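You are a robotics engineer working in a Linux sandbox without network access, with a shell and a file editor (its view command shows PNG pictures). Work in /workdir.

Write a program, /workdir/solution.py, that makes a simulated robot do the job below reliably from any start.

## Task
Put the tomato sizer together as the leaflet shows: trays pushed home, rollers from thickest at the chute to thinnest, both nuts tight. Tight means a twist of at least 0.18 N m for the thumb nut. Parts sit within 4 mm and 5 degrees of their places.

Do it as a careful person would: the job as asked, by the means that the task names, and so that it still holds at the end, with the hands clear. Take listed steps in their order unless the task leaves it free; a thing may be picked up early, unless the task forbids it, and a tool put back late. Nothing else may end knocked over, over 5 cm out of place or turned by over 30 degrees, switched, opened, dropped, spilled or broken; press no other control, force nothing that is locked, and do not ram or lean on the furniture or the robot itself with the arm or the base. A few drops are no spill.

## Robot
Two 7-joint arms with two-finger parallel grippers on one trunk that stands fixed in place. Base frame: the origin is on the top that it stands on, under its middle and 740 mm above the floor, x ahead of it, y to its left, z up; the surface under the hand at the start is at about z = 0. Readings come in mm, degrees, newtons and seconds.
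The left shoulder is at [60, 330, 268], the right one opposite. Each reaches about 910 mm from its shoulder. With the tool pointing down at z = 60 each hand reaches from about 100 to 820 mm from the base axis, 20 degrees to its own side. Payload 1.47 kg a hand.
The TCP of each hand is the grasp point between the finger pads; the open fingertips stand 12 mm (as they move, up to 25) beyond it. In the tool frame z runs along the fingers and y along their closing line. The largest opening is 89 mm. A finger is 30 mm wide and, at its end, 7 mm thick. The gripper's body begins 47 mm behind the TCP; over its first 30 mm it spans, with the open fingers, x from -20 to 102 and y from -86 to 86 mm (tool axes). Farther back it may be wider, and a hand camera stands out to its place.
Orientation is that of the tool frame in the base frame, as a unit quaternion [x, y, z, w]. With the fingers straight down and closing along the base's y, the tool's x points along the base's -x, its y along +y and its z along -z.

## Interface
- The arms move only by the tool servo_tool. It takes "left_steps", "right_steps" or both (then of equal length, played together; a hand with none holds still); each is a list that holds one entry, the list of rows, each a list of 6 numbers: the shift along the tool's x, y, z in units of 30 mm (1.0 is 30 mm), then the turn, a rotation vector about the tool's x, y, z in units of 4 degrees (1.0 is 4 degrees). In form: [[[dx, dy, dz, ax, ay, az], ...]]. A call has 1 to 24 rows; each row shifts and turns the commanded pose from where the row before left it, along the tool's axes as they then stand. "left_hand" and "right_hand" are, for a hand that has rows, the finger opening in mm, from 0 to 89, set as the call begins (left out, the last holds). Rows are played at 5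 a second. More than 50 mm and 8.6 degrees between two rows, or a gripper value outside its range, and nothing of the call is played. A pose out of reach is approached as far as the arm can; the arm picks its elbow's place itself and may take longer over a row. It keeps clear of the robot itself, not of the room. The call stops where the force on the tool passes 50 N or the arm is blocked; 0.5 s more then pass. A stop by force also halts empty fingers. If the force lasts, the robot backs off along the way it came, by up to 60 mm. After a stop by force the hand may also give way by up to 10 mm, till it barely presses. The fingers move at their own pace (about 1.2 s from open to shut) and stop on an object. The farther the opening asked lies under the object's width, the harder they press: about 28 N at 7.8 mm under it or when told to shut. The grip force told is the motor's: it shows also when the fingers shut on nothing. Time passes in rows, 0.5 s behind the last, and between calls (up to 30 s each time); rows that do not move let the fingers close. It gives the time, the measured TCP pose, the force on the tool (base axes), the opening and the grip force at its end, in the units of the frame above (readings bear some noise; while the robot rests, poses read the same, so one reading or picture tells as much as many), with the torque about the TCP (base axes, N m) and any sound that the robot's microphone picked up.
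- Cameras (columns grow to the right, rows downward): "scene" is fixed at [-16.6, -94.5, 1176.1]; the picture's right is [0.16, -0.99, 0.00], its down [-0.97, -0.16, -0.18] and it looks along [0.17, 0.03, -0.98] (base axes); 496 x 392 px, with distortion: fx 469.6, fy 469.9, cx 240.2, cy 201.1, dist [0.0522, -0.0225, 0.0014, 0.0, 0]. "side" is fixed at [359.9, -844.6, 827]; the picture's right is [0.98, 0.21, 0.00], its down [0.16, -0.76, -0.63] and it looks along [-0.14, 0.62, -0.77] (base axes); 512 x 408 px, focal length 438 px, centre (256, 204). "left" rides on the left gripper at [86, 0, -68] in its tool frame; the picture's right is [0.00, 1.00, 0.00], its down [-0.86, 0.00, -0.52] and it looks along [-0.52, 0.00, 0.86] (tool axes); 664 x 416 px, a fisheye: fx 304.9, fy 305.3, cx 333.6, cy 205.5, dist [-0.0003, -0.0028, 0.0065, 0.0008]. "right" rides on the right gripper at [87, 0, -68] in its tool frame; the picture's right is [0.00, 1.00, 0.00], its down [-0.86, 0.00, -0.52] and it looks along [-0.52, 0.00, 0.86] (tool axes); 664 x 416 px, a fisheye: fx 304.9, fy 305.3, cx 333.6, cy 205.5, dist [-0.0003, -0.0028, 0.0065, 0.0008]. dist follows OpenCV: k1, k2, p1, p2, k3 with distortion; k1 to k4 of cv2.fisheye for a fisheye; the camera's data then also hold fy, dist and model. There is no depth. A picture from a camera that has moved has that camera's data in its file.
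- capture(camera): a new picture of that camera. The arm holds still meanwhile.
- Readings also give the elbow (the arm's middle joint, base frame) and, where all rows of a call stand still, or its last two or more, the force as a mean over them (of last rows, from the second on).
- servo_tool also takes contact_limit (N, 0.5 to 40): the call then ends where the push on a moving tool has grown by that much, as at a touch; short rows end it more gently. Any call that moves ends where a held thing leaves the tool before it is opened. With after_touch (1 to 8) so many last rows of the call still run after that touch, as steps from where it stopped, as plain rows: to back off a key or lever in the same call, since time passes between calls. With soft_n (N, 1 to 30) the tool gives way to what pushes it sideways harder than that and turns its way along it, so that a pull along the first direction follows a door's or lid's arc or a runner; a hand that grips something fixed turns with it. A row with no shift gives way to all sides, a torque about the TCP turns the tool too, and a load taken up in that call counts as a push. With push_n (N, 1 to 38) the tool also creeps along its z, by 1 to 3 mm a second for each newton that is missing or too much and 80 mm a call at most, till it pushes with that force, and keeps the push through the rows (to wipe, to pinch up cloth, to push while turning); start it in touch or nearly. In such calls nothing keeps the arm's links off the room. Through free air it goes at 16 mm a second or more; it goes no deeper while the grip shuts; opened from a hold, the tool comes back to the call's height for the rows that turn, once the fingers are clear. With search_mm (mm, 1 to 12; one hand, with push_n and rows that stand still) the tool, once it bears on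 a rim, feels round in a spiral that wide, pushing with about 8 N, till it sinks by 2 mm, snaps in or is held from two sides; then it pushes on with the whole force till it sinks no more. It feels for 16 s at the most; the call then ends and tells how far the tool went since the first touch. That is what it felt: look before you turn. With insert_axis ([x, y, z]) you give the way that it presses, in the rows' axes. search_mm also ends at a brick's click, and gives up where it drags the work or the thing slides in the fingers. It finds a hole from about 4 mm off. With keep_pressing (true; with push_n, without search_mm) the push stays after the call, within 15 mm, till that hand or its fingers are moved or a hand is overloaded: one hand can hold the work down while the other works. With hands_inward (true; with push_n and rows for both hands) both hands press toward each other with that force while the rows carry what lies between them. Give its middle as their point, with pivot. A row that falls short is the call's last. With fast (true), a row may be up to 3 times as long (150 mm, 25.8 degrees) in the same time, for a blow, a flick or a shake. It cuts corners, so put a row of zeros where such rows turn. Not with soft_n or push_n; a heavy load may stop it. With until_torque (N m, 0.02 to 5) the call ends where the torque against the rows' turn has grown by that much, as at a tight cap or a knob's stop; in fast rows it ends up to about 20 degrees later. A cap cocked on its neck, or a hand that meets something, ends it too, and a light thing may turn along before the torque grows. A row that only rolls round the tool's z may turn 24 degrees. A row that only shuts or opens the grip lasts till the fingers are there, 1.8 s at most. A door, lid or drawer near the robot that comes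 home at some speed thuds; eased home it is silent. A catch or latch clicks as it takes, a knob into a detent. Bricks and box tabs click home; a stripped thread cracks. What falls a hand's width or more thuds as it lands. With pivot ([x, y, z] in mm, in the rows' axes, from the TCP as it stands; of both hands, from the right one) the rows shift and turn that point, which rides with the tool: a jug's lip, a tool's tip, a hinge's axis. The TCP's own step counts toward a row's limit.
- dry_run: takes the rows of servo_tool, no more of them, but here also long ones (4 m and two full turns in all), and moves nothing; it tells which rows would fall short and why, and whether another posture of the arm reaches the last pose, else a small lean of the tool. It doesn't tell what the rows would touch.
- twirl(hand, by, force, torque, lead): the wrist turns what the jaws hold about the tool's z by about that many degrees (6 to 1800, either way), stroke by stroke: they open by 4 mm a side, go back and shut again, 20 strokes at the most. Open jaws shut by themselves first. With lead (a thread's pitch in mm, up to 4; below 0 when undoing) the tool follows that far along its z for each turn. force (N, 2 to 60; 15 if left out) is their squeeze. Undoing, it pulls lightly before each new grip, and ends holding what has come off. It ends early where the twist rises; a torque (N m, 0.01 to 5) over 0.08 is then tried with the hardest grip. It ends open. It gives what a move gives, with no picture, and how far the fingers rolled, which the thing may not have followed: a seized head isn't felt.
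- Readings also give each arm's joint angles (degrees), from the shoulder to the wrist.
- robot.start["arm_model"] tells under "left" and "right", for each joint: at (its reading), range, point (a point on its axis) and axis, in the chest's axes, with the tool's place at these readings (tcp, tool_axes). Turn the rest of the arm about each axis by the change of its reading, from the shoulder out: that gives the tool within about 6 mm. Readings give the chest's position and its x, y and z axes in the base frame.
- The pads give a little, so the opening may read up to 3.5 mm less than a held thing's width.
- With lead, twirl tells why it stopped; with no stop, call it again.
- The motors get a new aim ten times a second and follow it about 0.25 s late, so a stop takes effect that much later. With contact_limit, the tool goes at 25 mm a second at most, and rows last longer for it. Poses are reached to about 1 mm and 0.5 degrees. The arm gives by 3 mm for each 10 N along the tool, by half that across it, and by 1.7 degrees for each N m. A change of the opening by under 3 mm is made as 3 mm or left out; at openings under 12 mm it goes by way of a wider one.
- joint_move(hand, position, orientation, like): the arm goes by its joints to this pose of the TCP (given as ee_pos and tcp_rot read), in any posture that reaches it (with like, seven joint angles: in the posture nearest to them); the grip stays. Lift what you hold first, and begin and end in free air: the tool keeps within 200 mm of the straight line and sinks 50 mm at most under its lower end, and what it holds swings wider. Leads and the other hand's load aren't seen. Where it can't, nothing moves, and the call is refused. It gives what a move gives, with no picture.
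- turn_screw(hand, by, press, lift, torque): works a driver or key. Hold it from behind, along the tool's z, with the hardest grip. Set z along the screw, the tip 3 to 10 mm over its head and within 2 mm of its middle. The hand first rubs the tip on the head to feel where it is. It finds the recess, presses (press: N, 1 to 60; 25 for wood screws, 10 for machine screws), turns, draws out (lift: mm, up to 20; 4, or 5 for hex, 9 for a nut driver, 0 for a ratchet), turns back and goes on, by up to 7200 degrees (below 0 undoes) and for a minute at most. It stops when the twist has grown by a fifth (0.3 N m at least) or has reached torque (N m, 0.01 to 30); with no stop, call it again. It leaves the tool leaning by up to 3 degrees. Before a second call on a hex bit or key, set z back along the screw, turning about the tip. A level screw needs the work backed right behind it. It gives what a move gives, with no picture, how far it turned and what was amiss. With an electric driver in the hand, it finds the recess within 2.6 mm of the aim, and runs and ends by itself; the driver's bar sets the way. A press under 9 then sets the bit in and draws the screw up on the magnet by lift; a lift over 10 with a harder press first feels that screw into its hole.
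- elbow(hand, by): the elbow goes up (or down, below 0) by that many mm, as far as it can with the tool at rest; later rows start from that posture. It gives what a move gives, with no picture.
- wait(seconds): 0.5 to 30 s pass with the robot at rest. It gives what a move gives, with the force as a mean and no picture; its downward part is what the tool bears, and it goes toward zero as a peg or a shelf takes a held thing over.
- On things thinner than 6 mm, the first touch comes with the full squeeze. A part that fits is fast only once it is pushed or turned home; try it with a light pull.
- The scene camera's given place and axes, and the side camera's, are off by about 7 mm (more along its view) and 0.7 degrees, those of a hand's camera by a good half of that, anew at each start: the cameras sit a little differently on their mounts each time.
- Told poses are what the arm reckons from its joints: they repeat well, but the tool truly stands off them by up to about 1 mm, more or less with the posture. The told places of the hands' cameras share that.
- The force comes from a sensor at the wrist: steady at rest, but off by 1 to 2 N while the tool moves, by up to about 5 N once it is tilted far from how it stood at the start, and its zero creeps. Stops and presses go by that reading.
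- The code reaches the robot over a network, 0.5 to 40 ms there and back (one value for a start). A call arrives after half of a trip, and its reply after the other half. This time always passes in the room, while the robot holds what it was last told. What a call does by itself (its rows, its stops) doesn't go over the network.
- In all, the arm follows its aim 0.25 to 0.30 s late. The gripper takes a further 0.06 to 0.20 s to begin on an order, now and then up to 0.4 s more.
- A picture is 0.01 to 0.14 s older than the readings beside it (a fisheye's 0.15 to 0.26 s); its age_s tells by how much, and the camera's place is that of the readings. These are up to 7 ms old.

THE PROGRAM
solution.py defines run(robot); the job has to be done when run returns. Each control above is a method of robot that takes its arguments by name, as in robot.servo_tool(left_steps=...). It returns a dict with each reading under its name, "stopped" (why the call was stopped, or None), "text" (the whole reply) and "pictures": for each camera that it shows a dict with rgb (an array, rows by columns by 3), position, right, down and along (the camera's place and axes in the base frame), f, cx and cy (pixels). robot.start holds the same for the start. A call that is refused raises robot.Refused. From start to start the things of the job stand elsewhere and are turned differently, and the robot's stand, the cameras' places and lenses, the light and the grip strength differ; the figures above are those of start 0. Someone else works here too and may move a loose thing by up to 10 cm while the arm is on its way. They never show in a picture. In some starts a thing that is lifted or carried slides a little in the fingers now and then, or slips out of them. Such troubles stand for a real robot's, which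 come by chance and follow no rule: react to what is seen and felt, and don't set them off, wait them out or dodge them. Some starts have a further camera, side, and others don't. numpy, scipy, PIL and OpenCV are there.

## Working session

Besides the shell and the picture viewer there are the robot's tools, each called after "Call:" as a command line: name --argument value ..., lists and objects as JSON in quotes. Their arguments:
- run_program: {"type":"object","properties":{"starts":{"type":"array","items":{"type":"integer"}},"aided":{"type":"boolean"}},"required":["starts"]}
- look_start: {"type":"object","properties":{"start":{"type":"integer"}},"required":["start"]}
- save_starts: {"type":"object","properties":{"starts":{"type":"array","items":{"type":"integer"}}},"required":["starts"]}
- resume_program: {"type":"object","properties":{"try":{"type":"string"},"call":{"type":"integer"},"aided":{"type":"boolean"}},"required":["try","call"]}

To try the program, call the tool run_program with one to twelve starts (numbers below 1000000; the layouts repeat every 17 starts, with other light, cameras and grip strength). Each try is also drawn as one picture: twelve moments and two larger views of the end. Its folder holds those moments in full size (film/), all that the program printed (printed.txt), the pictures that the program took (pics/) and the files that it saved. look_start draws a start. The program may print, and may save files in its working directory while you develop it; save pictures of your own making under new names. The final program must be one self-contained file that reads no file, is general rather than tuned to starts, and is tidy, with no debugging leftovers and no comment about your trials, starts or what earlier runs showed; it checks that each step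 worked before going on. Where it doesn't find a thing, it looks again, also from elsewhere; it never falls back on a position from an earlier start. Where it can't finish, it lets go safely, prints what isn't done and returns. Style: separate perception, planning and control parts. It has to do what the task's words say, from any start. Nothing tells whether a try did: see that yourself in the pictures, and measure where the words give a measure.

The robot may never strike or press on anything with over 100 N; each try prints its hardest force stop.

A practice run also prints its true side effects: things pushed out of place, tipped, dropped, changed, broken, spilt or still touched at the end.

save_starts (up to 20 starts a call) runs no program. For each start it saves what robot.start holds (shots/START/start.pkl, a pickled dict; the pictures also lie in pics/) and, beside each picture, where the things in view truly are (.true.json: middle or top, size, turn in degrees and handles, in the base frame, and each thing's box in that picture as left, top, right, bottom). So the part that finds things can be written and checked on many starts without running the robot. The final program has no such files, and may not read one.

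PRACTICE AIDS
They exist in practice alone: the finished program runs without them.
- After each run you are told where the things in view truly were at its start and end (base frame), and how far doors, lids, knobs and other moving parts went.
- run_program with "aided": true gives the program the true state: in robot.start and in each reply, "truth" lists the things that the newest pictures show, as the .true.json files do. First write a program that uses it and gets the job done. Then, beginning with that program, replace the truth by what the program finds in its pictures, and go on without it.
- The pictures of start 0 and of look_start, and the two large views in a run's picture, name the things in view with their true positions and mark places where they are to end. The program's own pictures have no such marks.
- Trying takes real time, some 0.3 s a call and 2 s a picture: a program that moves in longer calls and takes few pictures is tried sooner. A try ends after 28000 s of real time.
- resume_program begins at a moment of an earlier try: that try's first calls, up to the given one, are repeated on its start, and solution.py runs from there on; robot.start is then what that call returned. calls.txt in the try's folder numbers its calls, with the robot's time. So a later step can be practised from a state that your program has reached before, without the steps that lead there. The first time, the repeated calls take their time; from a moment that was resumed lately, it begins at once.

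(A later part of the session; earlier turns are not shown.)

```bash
    def picking(self, arm, grasp):
        cost = 0.5 * arm.parked + strain(arm, grasp.tool)
        return cost + crowding(self.room_to_pick(arm, grasp)) + 30 * self.buried(grasp.thing) if np.isfinite(cost) else cost

    def placing(self, plan):
        cost = max(strain(plan.arm, tool) for tool in plan.tools())
        return cost + crowding(self.room_to_place(plan)) if np.isfinite(cost) else cost

    def to_seats(self, arms, seats):
        """Transfers that bring a known part straight to one of the seats, by preference to the first."""
        plans, picking = [], functools.cache(self.picking)
        for rank, seat in enumerate(seats):
            choice = [grasp for thing in self.scene.known(seat.kind) if thing.laid_out
                      for grasp in grasps(thing) if fit_for_seating(seat.kind, grasp.hand)]
            for arm, (cost, way) in itertools.product(arms, ways_in(seat)):
                way = [arm.sizer @ pose for pose in way]
                plans += [(3.0 * rank + cost + grasp.cost, Transfer(arm, grasp, seat, way)) for grasp in choice]
        return in_order(plans, lambda plan: np.inf if strain(plan.arm, plan.grasp.tool) > 4 else picking(plan.arm, plan.grasp),
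                        self.placing)

    def approaches(self):
        """The room that the parts still to be fitted need: before the empty bays, and on the sizer."""
        boxes = [box((-200, -60), seat.home[1, 3] + np.array([-38, 38]), (0, 60))
                 for seat in STEPS[0] if seat not in self.scene.fitted]
        return [(self.scene.sizer, np.array(boxes + [box((-70, 70), (-130, 130), (0, 200))]))]

    def free_spots(self, arms, thing):
        """Places on the table where a part is in nobody's way and easy to take again, the best first."""
        kind, sizer = thing.kind, self.scene.sizer
        solids = self.scene.solids(thing) + self.scene.columns + self.approaches()
        spots = [sizer @ shift(*spot) @ turn(z=heading) for spot in level_grid((-280, 161), (-440, 441), 0, 40).reshape(-1, 3)
                 for heading in ((0,) if kind is NUT else (0, 90))]
        rooms = distances(np.array([apply(spot @ kind.sides[0], kind.points[::5]) for spot in spots]), solids, 80).min(axis=1)

        def easiest(arm, pose):
            return min(strain(arm, hand_pose([*pose[:2, 3], 40], yaw)) for yaw in (0, 120, 240))

        costs = [((80 - room) / 15 + distance(spot, thing.pose) / 200
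                  + min(easiest(arm, spot) + easiest(arm, sizer) for arm in arms), spot)
                 for room, spot in zip(rooms, spots) if room > 30]
        return sorted(costs, key=lambda entry: entry[0])

    def aside(self, arms, options, holder=None):
        """Transfers that put a thing down on a free spot with one of the given grasps, nearer to the right way up."""
        kind, picking = options[0].thing.kind, functools.cache(self.picking)
        spots = [(cost, spot @ turn(z=heading)) for cost, spot in self.free_spots(arms, options[0].thing)[:10]
                 for heading in range(0, 360, 45 if kind is NUT else 180)]

        @functools.cache
        def tipping_on(landed):
            landed = Thing(kind, tidy_pose(kind, np.reshape(landed, (4, 4))))
            return min(self.picking(arm, grasp) for grasp in grasps(landed) if slant(grasp.tool @ DOWN) > 50 for arm in arms)

        def retaking(plan):
            landed = tidy_pose(kind, kind.settled(plan.way[-1])).round(2)
            return min(tipping_on(tuple(landed.flat)), 6) if kind is NUT and quarter_turns(kind, landed) == 1 else 0.0

        def transfers(arm, grasp, pose):
            return [(cost, Transfer(arm, grasp, None, [shift(z=z) @ spot @ pose for z in (40, 0)])) for cost, spot in spots]

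        holds = in_order([(grasp.cost + cost, (arm, grasp, pose)) for grasp in options for cost, pose in outcomes(grasp)
                          for arm in ([holder] if holder else arms)], lambda hold: 0.0 if holder else picking(*hold[:2]))
        for hold in holds:
            yield from itertools.islice(in_order(transfers(*hold), self.placing, retaking), 8 if holder else 3)

''')
sub(P,'HOVER = 70.0\n','OPEN, RELEASE = 89.0, 10.0\nHOVER, TRAY_LEFT = 70.0, 67.0\n')
sub(A,'OPEN = 89.0\n','')
sub(P,'[view[1]], 89, 25)','[view[1]], OPEN, 25)')
E
cat > /workdir/src/f_job.py <<'E'


class Job:
    """Finds the things, then fits one part after the other and checks each."""
    SURVEY = ((-170, -280), (90, -280), (90, 300), (-130, 300))
    SWEEP = ((-200, 0), (-60, -440), (170, -440), (0, -220), (0, 220), (200, 380), (-250, 180),
             (-250, -180), (-60, 430), (110, 0), (-250, -420), (-250, 400))
    ROUND_ABOUT = ((0, 30, -30), (-120, -90, -150), (120, 90, 150))
    NUT_TORQUE = 0.3
    MOST_MOVES = 45

    def __init__(self, robot):
        self.robot = robot
        self.arms = [Arm(robot, side) for side in ("right", "left")]
        self.scene = Scene([arm.shoulder for arm in self.arms])
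        self.planner = Planner(self.scene)
        self.held = None

    @property
    def fitters(self):
        """The arms that have their own fix on the sizer."""
        return [arm for arm in self.arms if arm.sizer is not None]

    def waiting(self, seats=SEATS):
        return [seat for seat in seats if seat not in self.scene.fitted]

    # ---- moving about

    def way_to(self, arm, target, grasp=None):
        return self.planner.route(arm, arm.aim, target, grasp, arm.roll)

    def park(self, arm):
        if not arm.parked:
            spot = from_polar(arm, [330, -75 * arm.sign, 320, -180, 0, 0])
            above = shift(z=max(0.0, 320 - arm.aim[2, 3])) @ arm.aim
            arm.follow(self.way_to(arm, spot) or line(arm.aim, above, 40) + line(above, spot, 40), OPEN)
            arm.parked = True

    def ready(self, arm, target, *legs):
        """The route to target, if the arm can follow it and then the further legs; else None."""
        for other in self.arms:
            if other is not arm:
                self.park(other)
        route = self.way_to(arm, target)
        return route if route and arm.reaches(route, *legs) else None

    def view(self, arms, target, reach, pitches=(-25, -10, 10), **options):
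        """A picture of a point by one of the hands; None if none of them gets there."""
        for arm, tool in itertools.islice(self.planner.viewpoints(arms, target, reach, pitches, **options), 8):
            route = self.ready(arm, tool)
            if route:
                arm.follow(route, OPEN)
                return arm.look()
        return None

    def views_round(self, arms, target, reach, sides, pitches=(0, -12, 10, -25)):
        views = [self.view(arms, target, reach, pitches, yaws=yaws) for yaws in sides]
        return [view for view in views if view]

    # ---- finding things

    def fixed_views(self):
        for arm in self.arms:
            self.park(arm)
        return [View(self.robot.capture(camera=name)["pictures"][name])
                for name in self.robot.start["pictures"] if name not in ("left", "right")]

    def sizer_views(self):
        """Pictures that may show the sizer: those of the fixed cameras, then more and more from the hands."""
        yield from self.fixed_views()
        for arm, azimuth in itertools.product(self.arms, (20, -20, 55)):
            tool = from_polar(arm, [300, arm.sign * azimuth, 320, -30 if azimuth > 0 else -330, 0, 0])
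            route = self.ready(arm, tool)
            if route:
                arm.follow(route, OPEN)
                yield arm.look()

    def locate_sizer(self):
        for view in self.sizer_views():
            score, pose = find_sizer(view)
            if score > 0.5:
                self.scene.sizer = pose
                return
        raise Stuck("the sizer is nowhere to be seen")

    def locate_leaflet(self):
        for yaws in ((0,), (-25, 25), (-45, 45)):
            view = self.view(self.arms, apply(self.scene.sizer, [190, 0, 130]), 330, (20, 5), yaws=yaws)
            self.scene.leaflet = view and find_leaflet(view, self.scene.sizer)
            if self.scene.leaflet is not None:
                return

    def calibrate(self, arm):
        """Takes the arm's own fix on the sizer, and with it the mount of its camera."""
        views = self.views_round([arm], apply(self.scene.sizer, [0, 0, WALL_TOP]), 220,
                                 ((0, 30, -30), (-90, -60, -120), (90, 60, 120)), (-25, -10, 10))
        if not views:
            return
        mount = mount_by_fingers(views)
        views = [View(view.picture, view.tool, view.gap, mount) for view in views]
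        _, rough = max(map(find_sizer, views), key=lambda found: found[0])
        for notches in (0, 1, -1):
            mount, sizer, support = calibrate(views, rough @ shift(y=notches * (NOTCHES[0] - NOTCHES[1])))
            dbg('calibrate', arm.side, len(views), six_of(sizer), round(support, 2))  # DEV
            if support > 0.72:
                arm.mount, arm.sizer, self.scene.sizer = mount, sizer, sizer
                return

    def inspect(self, target, reach):
        view = self.view(self.fitters, target, reach) or self.view(self.arms, target, reach)
        if view:
            self.scene.notice(view)

    def examine(self, kind, target):
        """Looks at a place from three sides for a part that may lie any way."""
        views = self.views_round(self.fitters, target + [0, 0, 25], 190 + 0.5 * kind.size[0], self.ROUND_ABOUT)
        note('examine', kind=kind.name, target=target, scene=self.scene, views=len(views), mounts={a.side: a.mount for a in self.arms})  # DEV
        thing = len(views) > 1 and locate(views, kind, target, self.scene.cover(kind.colour))
        if thing and self.scene.within(thing.middle):
            self.scene.add(thing)
        for view in views:
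            self.scene.notice(view)

    def survey(self):
        self.locate_sizer()
        self.locate_leaflet()
        for arm in sorted(self.arms, key=lambda arm: arm.parked):
            self.calibrate(arm)
        if not self.fitters:
            raise Setback("no hand gets a clear view of the sizer")
        for x, y in self.SURVEY:
            self.inspect(apply(self.scene.sizer, [x, y, 0]), 400)
        dbg('known', len(self.scene.loose), self.scene.leaflet is not None, self.scene.rack_filled)  # DEV

    def follow_leads(self, kind, visited, most):
        """Looks closely at the likeliest places where a missing part's colour was seen."""
        scene = self.scene
        for _ in range(most):
            lead = next((lead for lead in scene.leads(kind)
                         if all(np.linalg.norm(lead - other) > 70 for other in visited)), None)
            if lead is None or not scene.missing(kind):
                return
            dbg('lead', kind.name, lead)  # DEV
            visited.append(lead)
            if kind.colour not in scene.upset:
                self.inspect(lead, 300)
            if scene.missing(kind):
                self.examine(kind, lead)

    def search(self, kind):
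        """Looks about for the missing parts of a kind: by the hints, with the fixed cameras, then all over the table."""
        scene, visited = self.scene, []
        self.follow_leads(kind, visited, 2)
        for place in (None, *self.SWEEP):
            if not scene.missing(kind):
                return
            scene.hints.clear()
            if place is None:
                for view in self.fixed_views():
                    scene.notice(view)
                if kind.colour in scene.upset:
                    scene.hint(kind, scene.sizer[:3, 3])
            else:
                self.inspect(apply(scene.sizer, [*place, 0]), 380)
            self.follow_leads(kind, visited, 3 if place is None else 1)

    def seen_in_seat(self, views, arm, seat, within):
        """Whether the views show a part in its seat, within that many mm."""
        scene, home = self.scene, Thing(seat.kind, arm.sizer @ seat.home)
        thing = refit(views, home, 4, scene.cover(seat.kind.colour, scene.fitted.get(seat)), (3, 3, 2, 1, 1, 2))
        error = six_of(inverse(home.pose) @ thing.pose)
        dbg('  confirm' if len(views) == 1 else '  review', seat.name, error, round(thing.support, 2), round(thing.shown, 2))  # DEV
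        return thing.support > 0.45 and np.linalg.norm(error[:3]) < within and np.abs(error[3:]).max() < 3

    def review(self):
        """Looks at the sizer from three sides and sets right which seats count as filled."""
        scene = self.scene
        arm = min(self.fitters, key=lambda arm: np.linalg.norm(arm.shoulder - scene.sizer[:2, 3]))
        views = self.views_round([arm], apply(arm.sizer, [-20, 0, 50]), 280, ((0, 20, -20), (-60, -80, -40), (60, 80, 40)))
        note('review', side=arm.side, mount=arm.mount, sizer=arm.sizer, scene=scene, views=len(views))  # DEV
        for seats in STEPS if len(views) > 1 else ():
            for seat in seats:
                if not self.seen_in_seat(views, arm, seat, 4):
                    if scene.fitted.pop(seat, None):
                        print(f"The {seat.name} is out of its place.")
                        self.lose(seat.kind, apply(arm.sizer, seat.home[:3, 3]))
                elif seat not in scene.fitted and seat.kind is not NUT and scene.missing(seat.kind):
                    scene.fitted[seat] = Thing(seat.kind, arm.sizer @ seat.home)
            if self.waiting(seats):
                return

    def lose(self, kind, point):
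        """Notes that a part lies near a point in a way that isn't known."""
        self.scene.upset.add(kind.colour)
        self.scene.hint(kind, point)

    # ---- taking and carrying

    def choose(self, plans):
        """Goes to look at the thing of the first plan that its arm can carry out, and gives that plan."""
        for plan in itertools.islice(plans, 60):
            arm, grasp, tools = plan.arm, plan.grasp, plan.tools()
            above = shift(z=HOVER) @ grasp.tool
            if any(map(arm.shuns, [grasp.tool, above] + tools)):
                continue
            carry = self.planner.route(arm, above, tools[0], grasp)
            route = carry and self.ready(arm, above, [grasp.tool, above], carry, tools[1:])
            dbg('  try', arm.side, plan.seat.name if plan.seat else 'aside ' + grasp.thing.kind.name, polar(arm, grasp.tool).round(), polar(arm, tools[0]).round(), grasp.opening, bool(carry), bool(route))  # DEV
            if route:
                arm.follow(route, OPEN)
                return plan
        return None

    def aim_at(self, plan):
        """Looks once more from just above the thing and moves the grasp to where it is."""
        arm, grasp, scene = plan.arm, plan.grasp, self.scene
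        view, old = arm.look(), grasp.thing
        thing = refit([view], old, 7, scene.cover(old.kind.colour, old))
        dbg('  refit', old.kind.name, six_of(inverse(old.pose) @ thing.pose), round(thing.support, 2), round(thing.shown, 2))  # DEV
        if thing.support < 0.6 and (old.laid_out or scene.gone(view, old)):
            raise Setback(f"the {old.kind.name} isn't where it was")
        if thing.support >= 0.6:
            old.pose = thing.pose
        old.quality = np.inf
        scene.notice(view)
        if self.planner.room_to_pick(arm, grasp) < 0.3:
            raise Setback(f"there is no room to take the {thing.kind.name}")

    def pick(self, plan):
        arm, grasp, thing = plan.arm, plan.grasp, plan.grasp.thing
        try:
            self.aim_at(plan)
            arm.follow(line(arm.aim, shift(z=HOVER - 12) @ grasp.tool, 3), grasp.opening)
            if arm.move(grasp.tool, 5, contact_limit=6):
                if thing.laid_out or arm.pose[2, 3] - grasp.tool[2, 3] > 5:
                    raise Setback(f"the fingers met something above the {thing.kind.name}")
                arm.rise(1.0)
                grasp.hand = inverse(thing.pose) @ arm.aim
            arm.grip(0)
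            if abs(arm.gap - grasp.width) > 3:
                raise Setback(f"the fingers didn't close on the {thing.kind.name}")
            if plan.seat and thing.kind.family != "roller":
                self.check_hold(plan, lifted=False)
        except Setback:
            self.lose(thing.kind, thing.middle)
            raise
        finally:
            self.scene.forget(thing)
        self.held = plan
        arm.follow(line(arm.aim, shift(z=HOVER) @ arm.aim, 15))

    def check_hold(self, plan, lifted=True):
        """Measures how the part now sits between the fingers."""
        arm, grasp = plan.arm, plan.grasp
        kind, view = grasp.thing.kind, arm.look()
        guess = arm.pose @ inverse(grasp.hand)
        if not lifted:
            guess[2, 3] = grasp.thing.pose[2, 3]
        thing = find_in_hand(view, Thing(kind, guess), Cover(self.scene.fixtures()[:2], []), lifted)
        dbg('  hold', six_of(shift(z=-17) @ inverse(arm.pose) @ thing.pose @ grasp.hand @ shift(z=17)), round(thing.support, 2), round(thing.marked, 2))  # DEV
        note('hold', kind=kind.name, side=arm.side, mount=arm.mount, hand=grasp.hand, fitted=thing.pose)  # DEV
        if abs(arm.gap - grasp.width) > 3 or thing.merit < 0.5 or kind is BAR and thing.marked < 0.35:
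            raise Setback(f"the {kind.name} isn't seen as expected between the fingers")
        grasp.hand = inverse(thing.pose) @ arm.pose

    def carry(self, plan):
        route = self.way_to(plan.arm, plan.tools()[0], plan.grasp)
        if not route:
            raise Setback(f"there is no clear way for the {plan.grasp.thing.kind.name}")
        inject(self, plan, route)  # DEV
        plan.arm.follow(route)

    def release(self, plan):
        """Lets go and draws the fingers up along their pads."""
        arm, self.held = plan.arm, None
        arm.grip(plan.grasp.width + RELEASE)
        clear = shift(*35 * level_axes([0, 0, 0], arm.aim[:3, 1])[:3, 2]) @ arm.aim
        arm.follow(line(arm.aim, clear, 12) + line(clear, shift(z=HOVER - 35) @ clear, 18))

    def put_down(self, plan):
        """Carries the held part to a free spot and leaves it there."""
        self.carry(plan)
        thing = Thing(plan.grasp.thing.kind, plan.way[-1])
        plan.arm.touch_down(plan.tools()[-1], beyond=4.0 * (thing.lowest < 0.1))
        self.release(plan)
        if thing.kind.colour in self.scene.upset:
            self.lose(thing.kind, thing.middle)
        else:
            self.scene.add(thing)

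    def put_away_held(self):
        """Puts the part in the hand on a free spot."""
        arm, grasp = self.held.arm, self.held.grasp
        arm.rise(40)
        grasp.thing.pose = arm.pose @ inverse(grasp.hand)
        for plan in itertools.islice(self.planner.aside(self.fitters, [grasp], holder=arm), 16):
            route = self.way_to(arm, plan.tools()[0], grasp)
            if route and arm.reaches(route, plan.tools()[1:]):
                return self.put_down(plan)
        raise Stuck(f"there is no free spot for the {grasp.thing.kind.name}")

    # ---- fitting

    def insert_tray(self, plan):
        """Sets a tray on the plate and slides it part of the way into its bay."""
        arm, (_, low, *inward) = plan.arm, plan.tools()
        height = arm.touch_down(low)
        dbg('  tray height', round(height, 1))  # DEV
        if abs(height) > 3.9:
            raise Setback("the tray didn't come down on the plate")
        for aside, lift in ((0, 0), (1.5, 0), (-1.5, 0), (0, 1.2), (0, -1.2)):
            offset = shift(*arm.sizer[:3, :3] @ [0, aside, height + lift])
            arm.move(offset @ low, 4)
            if not any(arm.move(offset @ tool, 4, contact_limit=9) for tool in inward):
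                return
            dbg('  tray blocked', six_of(inverse(inward[-1]) @ arm.pose), arm.force)  # DEV
            arm.move(offset @ low, 4)
        raise Setback("the tray doesn't go into its bay")

    def push_home(self, seat, ahead):
        """Pushes a tray that stands that far out till it meets the back wall. Gives the arm that did it."""
        for arm, (above, start, near, home) in self.planner.pushes(self.fitters, seat, ahead):
            route = self.ready(arm, above, [start, near, home])
            if route:
                arm.follow(route, 26)
                if arm.move(start, 5, contact_limit=6):
                    raise Setback(f"the fingers met something in front of the {seat.name}")
                inward = arm.sizer[:3, 0]
                arm.move(near, 4, contact_limit=15)
                for force in (12, 25):
                    arm.move(shift(*5 * inward) @ home, 2, contact_limit=force)
                    short = (home - arm.pose)[:3, 3] @ inward
                    dbg('  push', round(short, 1), arm.force, arm.reply['stopped'])  # DEV
                    if short < 1.5:
                        break
                back = shift(*-15 * inward) @ arm.aim
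                arm.follow(line(arm.aim, back, 8) + line(back, shift(z=HOVER) @ back, 20))
                if short > 2.5:
                    raise Setback(f"the {seat.name} doesn't go home")
                return arm
        raise Setback(f"no hand can push the {seat.name} home")

    def lay_in(self, plan):
        """Lowers a roller into its notches or a bar over its stud and pins."""
        arm, home = plan.arm, plan.tools()[-1]
        height = arm.touch_down(home, force=4)
        dbg('  lay', round(height, 1), arm.force)  # DEV
        if height > 2.5:
            arm.feel(8)
            dbg('  feel', six_of(shift(*-home[:3, 3]) @ arm.pose)[:3], arm.reply['stopped'])  # DEV
        if arm.pose[2, 3] - home[2, 3] > 2.5:
            raise Setback(f"the {plan.seat.name} doesn't go down")

    def start_thread(self, plan):
        """Turns a nut onto its stud till a light pull shows that it has caught."""
        arm, home = plan.arm, plan.tools()[1]
        height = arm.touch_down(home)
        dbg('  nut touch', round(height, 1), arm.force, (arm.pose - home)[:2, 3])  # DEV
        for _ in range(2):
            arm.play([arm.aim @ turn(z=20 * k) for k in range(8)], push_n=5)
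            bearing_at = arm.pose[2, 3]  # DEV
            caught = arm.move(shift(z=6) @ arm.aim, 1, contact_limit=4)
            dbg('  nut start', round(bearing_at - home[2, 3], 1), round(arm.pose[2, 3] - home[2, 3], 1), arm.force, caught)  # DEV
            if caught:
                arm.play([arm.aim] * 2, push_n=3)
                return
            arm.play([arm.aim @ turn(z=-20 * k) for k in range(8)])
            arm.touch_down(home)
            arm.feel(8)
            dbg('  feel', six_of(shift(*-home[:3, 3]) @ arm.pose)[:3], arm.reply['stopped'])  # DEV
        raise Setback(f"the {plan.seat.name} doesn't catch its thread")

    def screw_on(self, plan):
        """Runs a nut down till it is tight on the bar. One that jams higher up is taken off again."""
        arm, home = plan.arm, plan.tools()[1]
        self.start_thread(plan)
        for _ in range(8):
            stopped = arm.twirl(by=1440, lead=1.0, torque=self.NUT_TORQUE)
            dbg('  twirl', (arm.pose - home)[:3, 3], stopped)  # DEV
            if "torque asked" in (stopped or ""):
                if arm.pose[2, 3] - home[2, 3] < 3:
                    return
                break
        for _ in range(4):
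            if arm.twirl(by=-1440, lead=-1.0, torque=3 * self.NUT_TORQUE) and abs(arm.gap - plan.grasp.width) < 3:
                break
        raise Setback(f"the {plan.seat.name} didn't turn tight")

    def fit_part(self, plan):
        arm, seat, kind = plan.arm, plan.seat, plan.seat.kind
        self.carry(plan)
        self.check_hold(plan)
        if not fit_for_seating(kind, plan.grasp.hand) or self.planner.room_to_place(plan) < -1:
            raise Setback(f"the {kind.name} has slid in the fingers")
        arm.follow(line(arm.aim, plan.tools()[0], 5))
        {"tray": self.insert_tray, "nut": self.screw_on}.get(kind.family, self.lay_in)(plan)
        try:
            self.release(plan)
            if kind.family == "tray":
                arm = self.push_home(seat, TRAY_LEFT)
            arm.grip(OPEN)
            if not self.seen_in_seat([arm.look()], arm, seat, 8):
                raise Setback(f"the {seat.name} isn't seen in its place")
        except Setback:
            self.lose(kind, apply(arm.sizer, seat.home[:3, 3]))
            raise
        self.scene.fitted[seat] = Thing(kind, arm.sizer @ seat.home)

    # ---- the whole job

    def transfers(self, seats):
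        """What to do next, in groups by preference: fit a part, clear the way for it, or lay it better."""
        planner, wanted = self.planner, [thing for thing in self.scene.loose if any(thing.kind is seat.kind for seat in seats)]
        fallen = [thing for thing in self.scene.loose if not thing.laid_out and thing.lowest > 1]
        for thing in fallen:
            yield planner.aside(self.fitters, list(grasps(thing)))
        yield planner.to_seats(self.fitters, seats)
        in_the_way = [thing for thing in self.scene.loose if clearance(thing.points, planner.approaches()) < 0]
        for thing in dict.fromkeys(in_the_way + wanted):
            yield planner.aside(self.fitters, list(grasps(thing)))

    def advance(self):
        """Makes the next move of the first step that isn't finished."""
        seats = next(filter(None, map(self.waiting, STEPS)))
        for seat in seats:
            if self.scene.missing(seat.kind):
                self.search(seat.kind)
        seats = seats if seats[0].kind.family == "tray" else seats[:1]
        if not any(self.scene.known(seat.kind) for seat in seats):
            raise Stuck(f"the {seats[0].kind.name} is nowhere to be seen")
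        plan = next(filter(None, map(self.choose, self.transfers(seats))), None)
        if not plan:
            raise Stuck(f"no hand can take the {seats[0].kind.name}")
        dbg('PLAN', plan.seat.name if plan.seat else 'aside', plan.arm.side, plan.arm.reply['time'])  # DEV
        self.pick(plan)
        if plan.seat:
            self.fit_part(plan)
        else:
            self.put_down(plan)

    def recover(self):
        """Frees the hands after a setback and sees what has become of the part."""
        plan = self.held
        if plan and abs(plan.arm.gap - plan.grasp.width) < 3 and not plan.arm.dropped:
            self.put_away_held()
        elif plan:
            self.held = None
            self.lose(plan.grasp.thing.kind, apply(plan.arm.pose @ inverse(plan.grasp.hand), plan.grasp.thing.kind.middle))
            dbg('  LOST at', apply(inverse(self.scene.sizer), plan.arm.pose[:3, 3]), 'from', apply(inverse(self.scene.sizer), plan.grasp.thing.pose[:3, 3]))  # DEV
        for arm in self.arms:
            if not arm.parked:
                arm.grip(min(OPEN, arm.gap + RELEASE))
                arm.rise(max(0.0, 170 - arm.pose[2, 3]))
                arm.grip(OPEN)
        if plan and plan.arm.dropped: where(self, plan.grasp.thing.kind)  # DEV
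        if self.fitters and self.scene.hints and distance(self.scene.hints[0][1], self.scene.sizer) < 170:
            self.review()

    def assemble(self):
        surveyed = troubled = False
        for _ in range(self.MOST_MOVES):
            try:
                if troubled:
                    self.recover()
                    troubled = False
                if not surveyed:
                    self.survey()
                    surveyed = True
                if self.waiting():
                    self.advance()
                if not self.waiting():
                    self.review()
                    if not self.waiting():
                        return
            except Setback as setback:
                print(f"Trying again: {setback}.")
                troubled = True
        raise Stuck("it takes too many tries")

    def withdraw(self):
        """Sets down what is still held, straight below, and parks both arms."""
        if self.held:
            arm = self.held.arm
            arm.touch_down(shift(z=-arm.pose[2, 3]) @ arm.pose)
            self.release(self.held)
        for arm in self.arms:
            self.park(arm)

    def run(self):
        for task in (self.assemble, self.withdraw):
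            try:
                task()
            except (Stuck, Setback) as trouble:
                print(f"Giving up: {trouble}.")
        missing = ", ".join(seat.name for seat in self.waiting())
        print(f"Not done: {missing}." if missing else "The sizer is put together.")


def run(robot):
    Job(robot).run()
E
cd /workdir/dev && python - <<'E'
from ed import *
sub(A,'''class Arm:''','''class Stuck(Exception):
    """The job can't be finished."""


class Arm:''')
sub(A,'''        self.missed, self.doubted = [], []
''','''        self.missed, self.doubted, self.dropped, self.bumps = [], [], False, 0
''')
sub(A,'''        """Moves through the poses. Returns why the move was stopped, or None."""''','''        """Moves through the poses. Returns why the move was stopped, or None; a lost part is a setback."""''')
sub(A,'''            if self.reply["stopped"] or "push_n" in options:
                self.aim = self.pose
                return self.reply["stopped"]
            if np.abs(lag).max() > 8:
                self.missed.append(part[-1])
                return "the arm fell short"
        return None
''','''            if self.reply["stopped"] or "push_n" in options:
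                self.aim = self.pose
                if "left the tool" in (self.reply["stopped"] or ""):
                    self.dropped = True
                    raise Setback(f"the part slipped out of the {self.side} hand")
                return self.reply["stopped"]
            if np.abs(lag).max() > 8:
                return "it fell short"
        return None

    def follow(self, poses, grip=None):
        """Moves through free air. Where that fails, the arm keeps away from the goal in future."""
        stopped = self.play(poses, grip)
        if stopped:
            self.missed.append(poses[-1])
            self.bumps += "short" not in stopped
            raise (Stuck if self.bumps > 2 else Setback)(f"the {self.side} arm didn't get through: {stopped}")
''')
sub(A,'''        if any(self.shuns(pose) for leg in legs for pose in (leg[0], leg[-1])):''','''        if any(self.shuns(leg[-1]) for leg in legs):''')
sub(J,'''        self.held = plan
        arm.follow''','''        self.held, arm.dropped = plan, False
        arm.follow''')
s=open('hook.py').read()
s=s.replace('''    _LOG._log.append(("note", tag, kw))''','''    if "scene" in kw:
        s = kw["scene"]
        kw["scene"] = dict(sizer=s.sizer, leaflet=s.leaflet, rack=s.rack, loose=[(t.kind.name, t.pose.copy()) for t in s.loose], fitted=[(k.name, t.pose) for k, t in s.fitted.items()])
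    _LOG._log.append(("note", tag, kw))''')
s+='''

import json as _json, os as _os
_INJECT = _json.load(open("/workdir/dev/inject.json")) if _os.path.exists("/workdir/dev/inject.json") else {}
_rng = None


def inject(job, plan, route):
    """Practice only: lets the part fall somewhere on its way."""
    global _rng
    if _rng is None:
        _rng = np.random.default_rng(int(abs(job.robot.start["left_ee_pos"][0]) * 10) + _INJECT.get("seed", 0))
    family = plan.grasp.thing.kind.family
    left = _INJECT.get("count", {})
    if plan.seat and left.get(family, 0) > 0 and _rng.random() < _INJECT.get("p", 1):
        left[family] -= 1
        k = max(1, int(len(route) * _rng.uniform(*_INJECT["span"])))
        plan.arm.follow(route[:k])
        plan.arm.follow([plan.arm.aim @ turn(*_rng.normal(0, 2.5, 3).clip(-4, 4) * (j + 1)) for j in range(3)])
        plan.arm.grip(OPEN)
        plan.arm.dropped = True
        raise Setback("dropped on purpose")
'''
open('hook.py','w').write(s)
E
cd /workdir && ./build.sh && python -m pyflakes solution.py 2>/dev/null | head; sed -i 's/S.find_rack();ok/ok/' dev/t5.py; python dev/t5.py
```

```text
2069 solution.py
011_start17 11 1.7 green 1.00 yellow 0.97 red 0.91 keeper 1.00 keeper 1.00 thumb 1.00 thumb 1.00 thick 0.94 thinnest 0.99 thickest 0.98 thin 0.99 FALSE []
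011_start18 11 1.7 green 1.00 yellow 1.00 red 0.98 keeper 1.00 keeper 1.00 thumb 1.00 thumb 1.00 thin 0.89 thickest 0.93 thinnest 0.98 thick 0.93 FALSE []
010_start19 11 1.4 green 0.99 yellow 0.92 red 0.90 keeper 1.00 keeper 0.92 thumb 1.00 thumb 1.00 thick 0.82 thinnest 0.83 thickest 0.89 thin 0.98 FALSE []
011_start20 11 1.5 green 0.96 yellow 0.89 red 0.97 keeper 1.00 keeper 1.00 thumb 1.00 thumb 1.00 thick 0.95 thinnest 0.99 thickest 0.97 thin 0.95 FALSE []
011_start22 10 1.3 green 0.99 red 0.99 yellow 0.99 keeper 1.00 thumb 1.00 thumb 1.00 thick 0.91 thinnest 0.95 thickest 0.84 thin 0.85 FALSE []
011_start25 10 1.5 green 0.99 yellow 0.97 keeper 0.99 keeper 0.98 thin 0.92 thumb 1.00 thumb 1.00 thick 0.83 thinnest 0.89 thickest 0.90 FALSE []
010_start27 11 1.4 green 1.00 yellow 1.00 red 0.98 keeper 1.00 keeper 1.00 thumb 1.00 thumb 1.00 thin 0.95 thickest 0.95 thinnest 0.94 thick 0.96 FALSE []
011_start28 11 1.4 green 1.00 yellow 0.99 red 0.89 keeper 1.00 keeper 0.99 thumb 1.00 thumb 1.00 thick 0.91 thinnest 0.91 thickest 0.93 thin 0.85 FALSE []
011_start30 11 1.5 green 1.00 yellow 0.97 red 0.98 keeper 0.95 keeper 1.00 thumb 1.00 thumb 1.00 thin 0.87 thickest 0.99 thinnest 0.92 thick 0.84 FALSE []
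011_start31 11 1.4 green 0.97 yellow 0.97 red 0.96 keeper 1.00 keeper 0.95 thumb 1.00 thick 0.95 thinnest 0.94 thin 0.90 thickest 0.87 thumb 1.00 FALSE []
011_start32 11 1.4 green 1.00 yellow 0.95 red 0.74 keeper 0.99 keeper 1.00 thumb 1.00 thumb 1.00 thin 0.88 thickest 0.89 thinnest 0.88 thick 0.94 FALSE []
tray [ 0.13  0.02  0.    0.    0.   -0.05] [0.93 0.75 0.   0.   0.   0.32] [2.15 2.05 0.   0.   0.   0.66]
bar [-0.04 -0.4   0.    0.    0.   -0.11] [0.53 0.78 0.   0.   0.   0.29] [1.29 1.9  0.   0.   0.   0.59]
nut [0.13 0.03 0.   0.   0.   0.  ] [0.75 0.68 0.   0.   0.   0.  ] [1.48 1.32 0.   0.   0.   0.  ]
roller [ 0.09  0.01  0.    0.    0.   -0.08] [0.89 0.6  0.   0.   0.   0.38] [2.12 1.15 0.   0.   0.   1.2 ]
```

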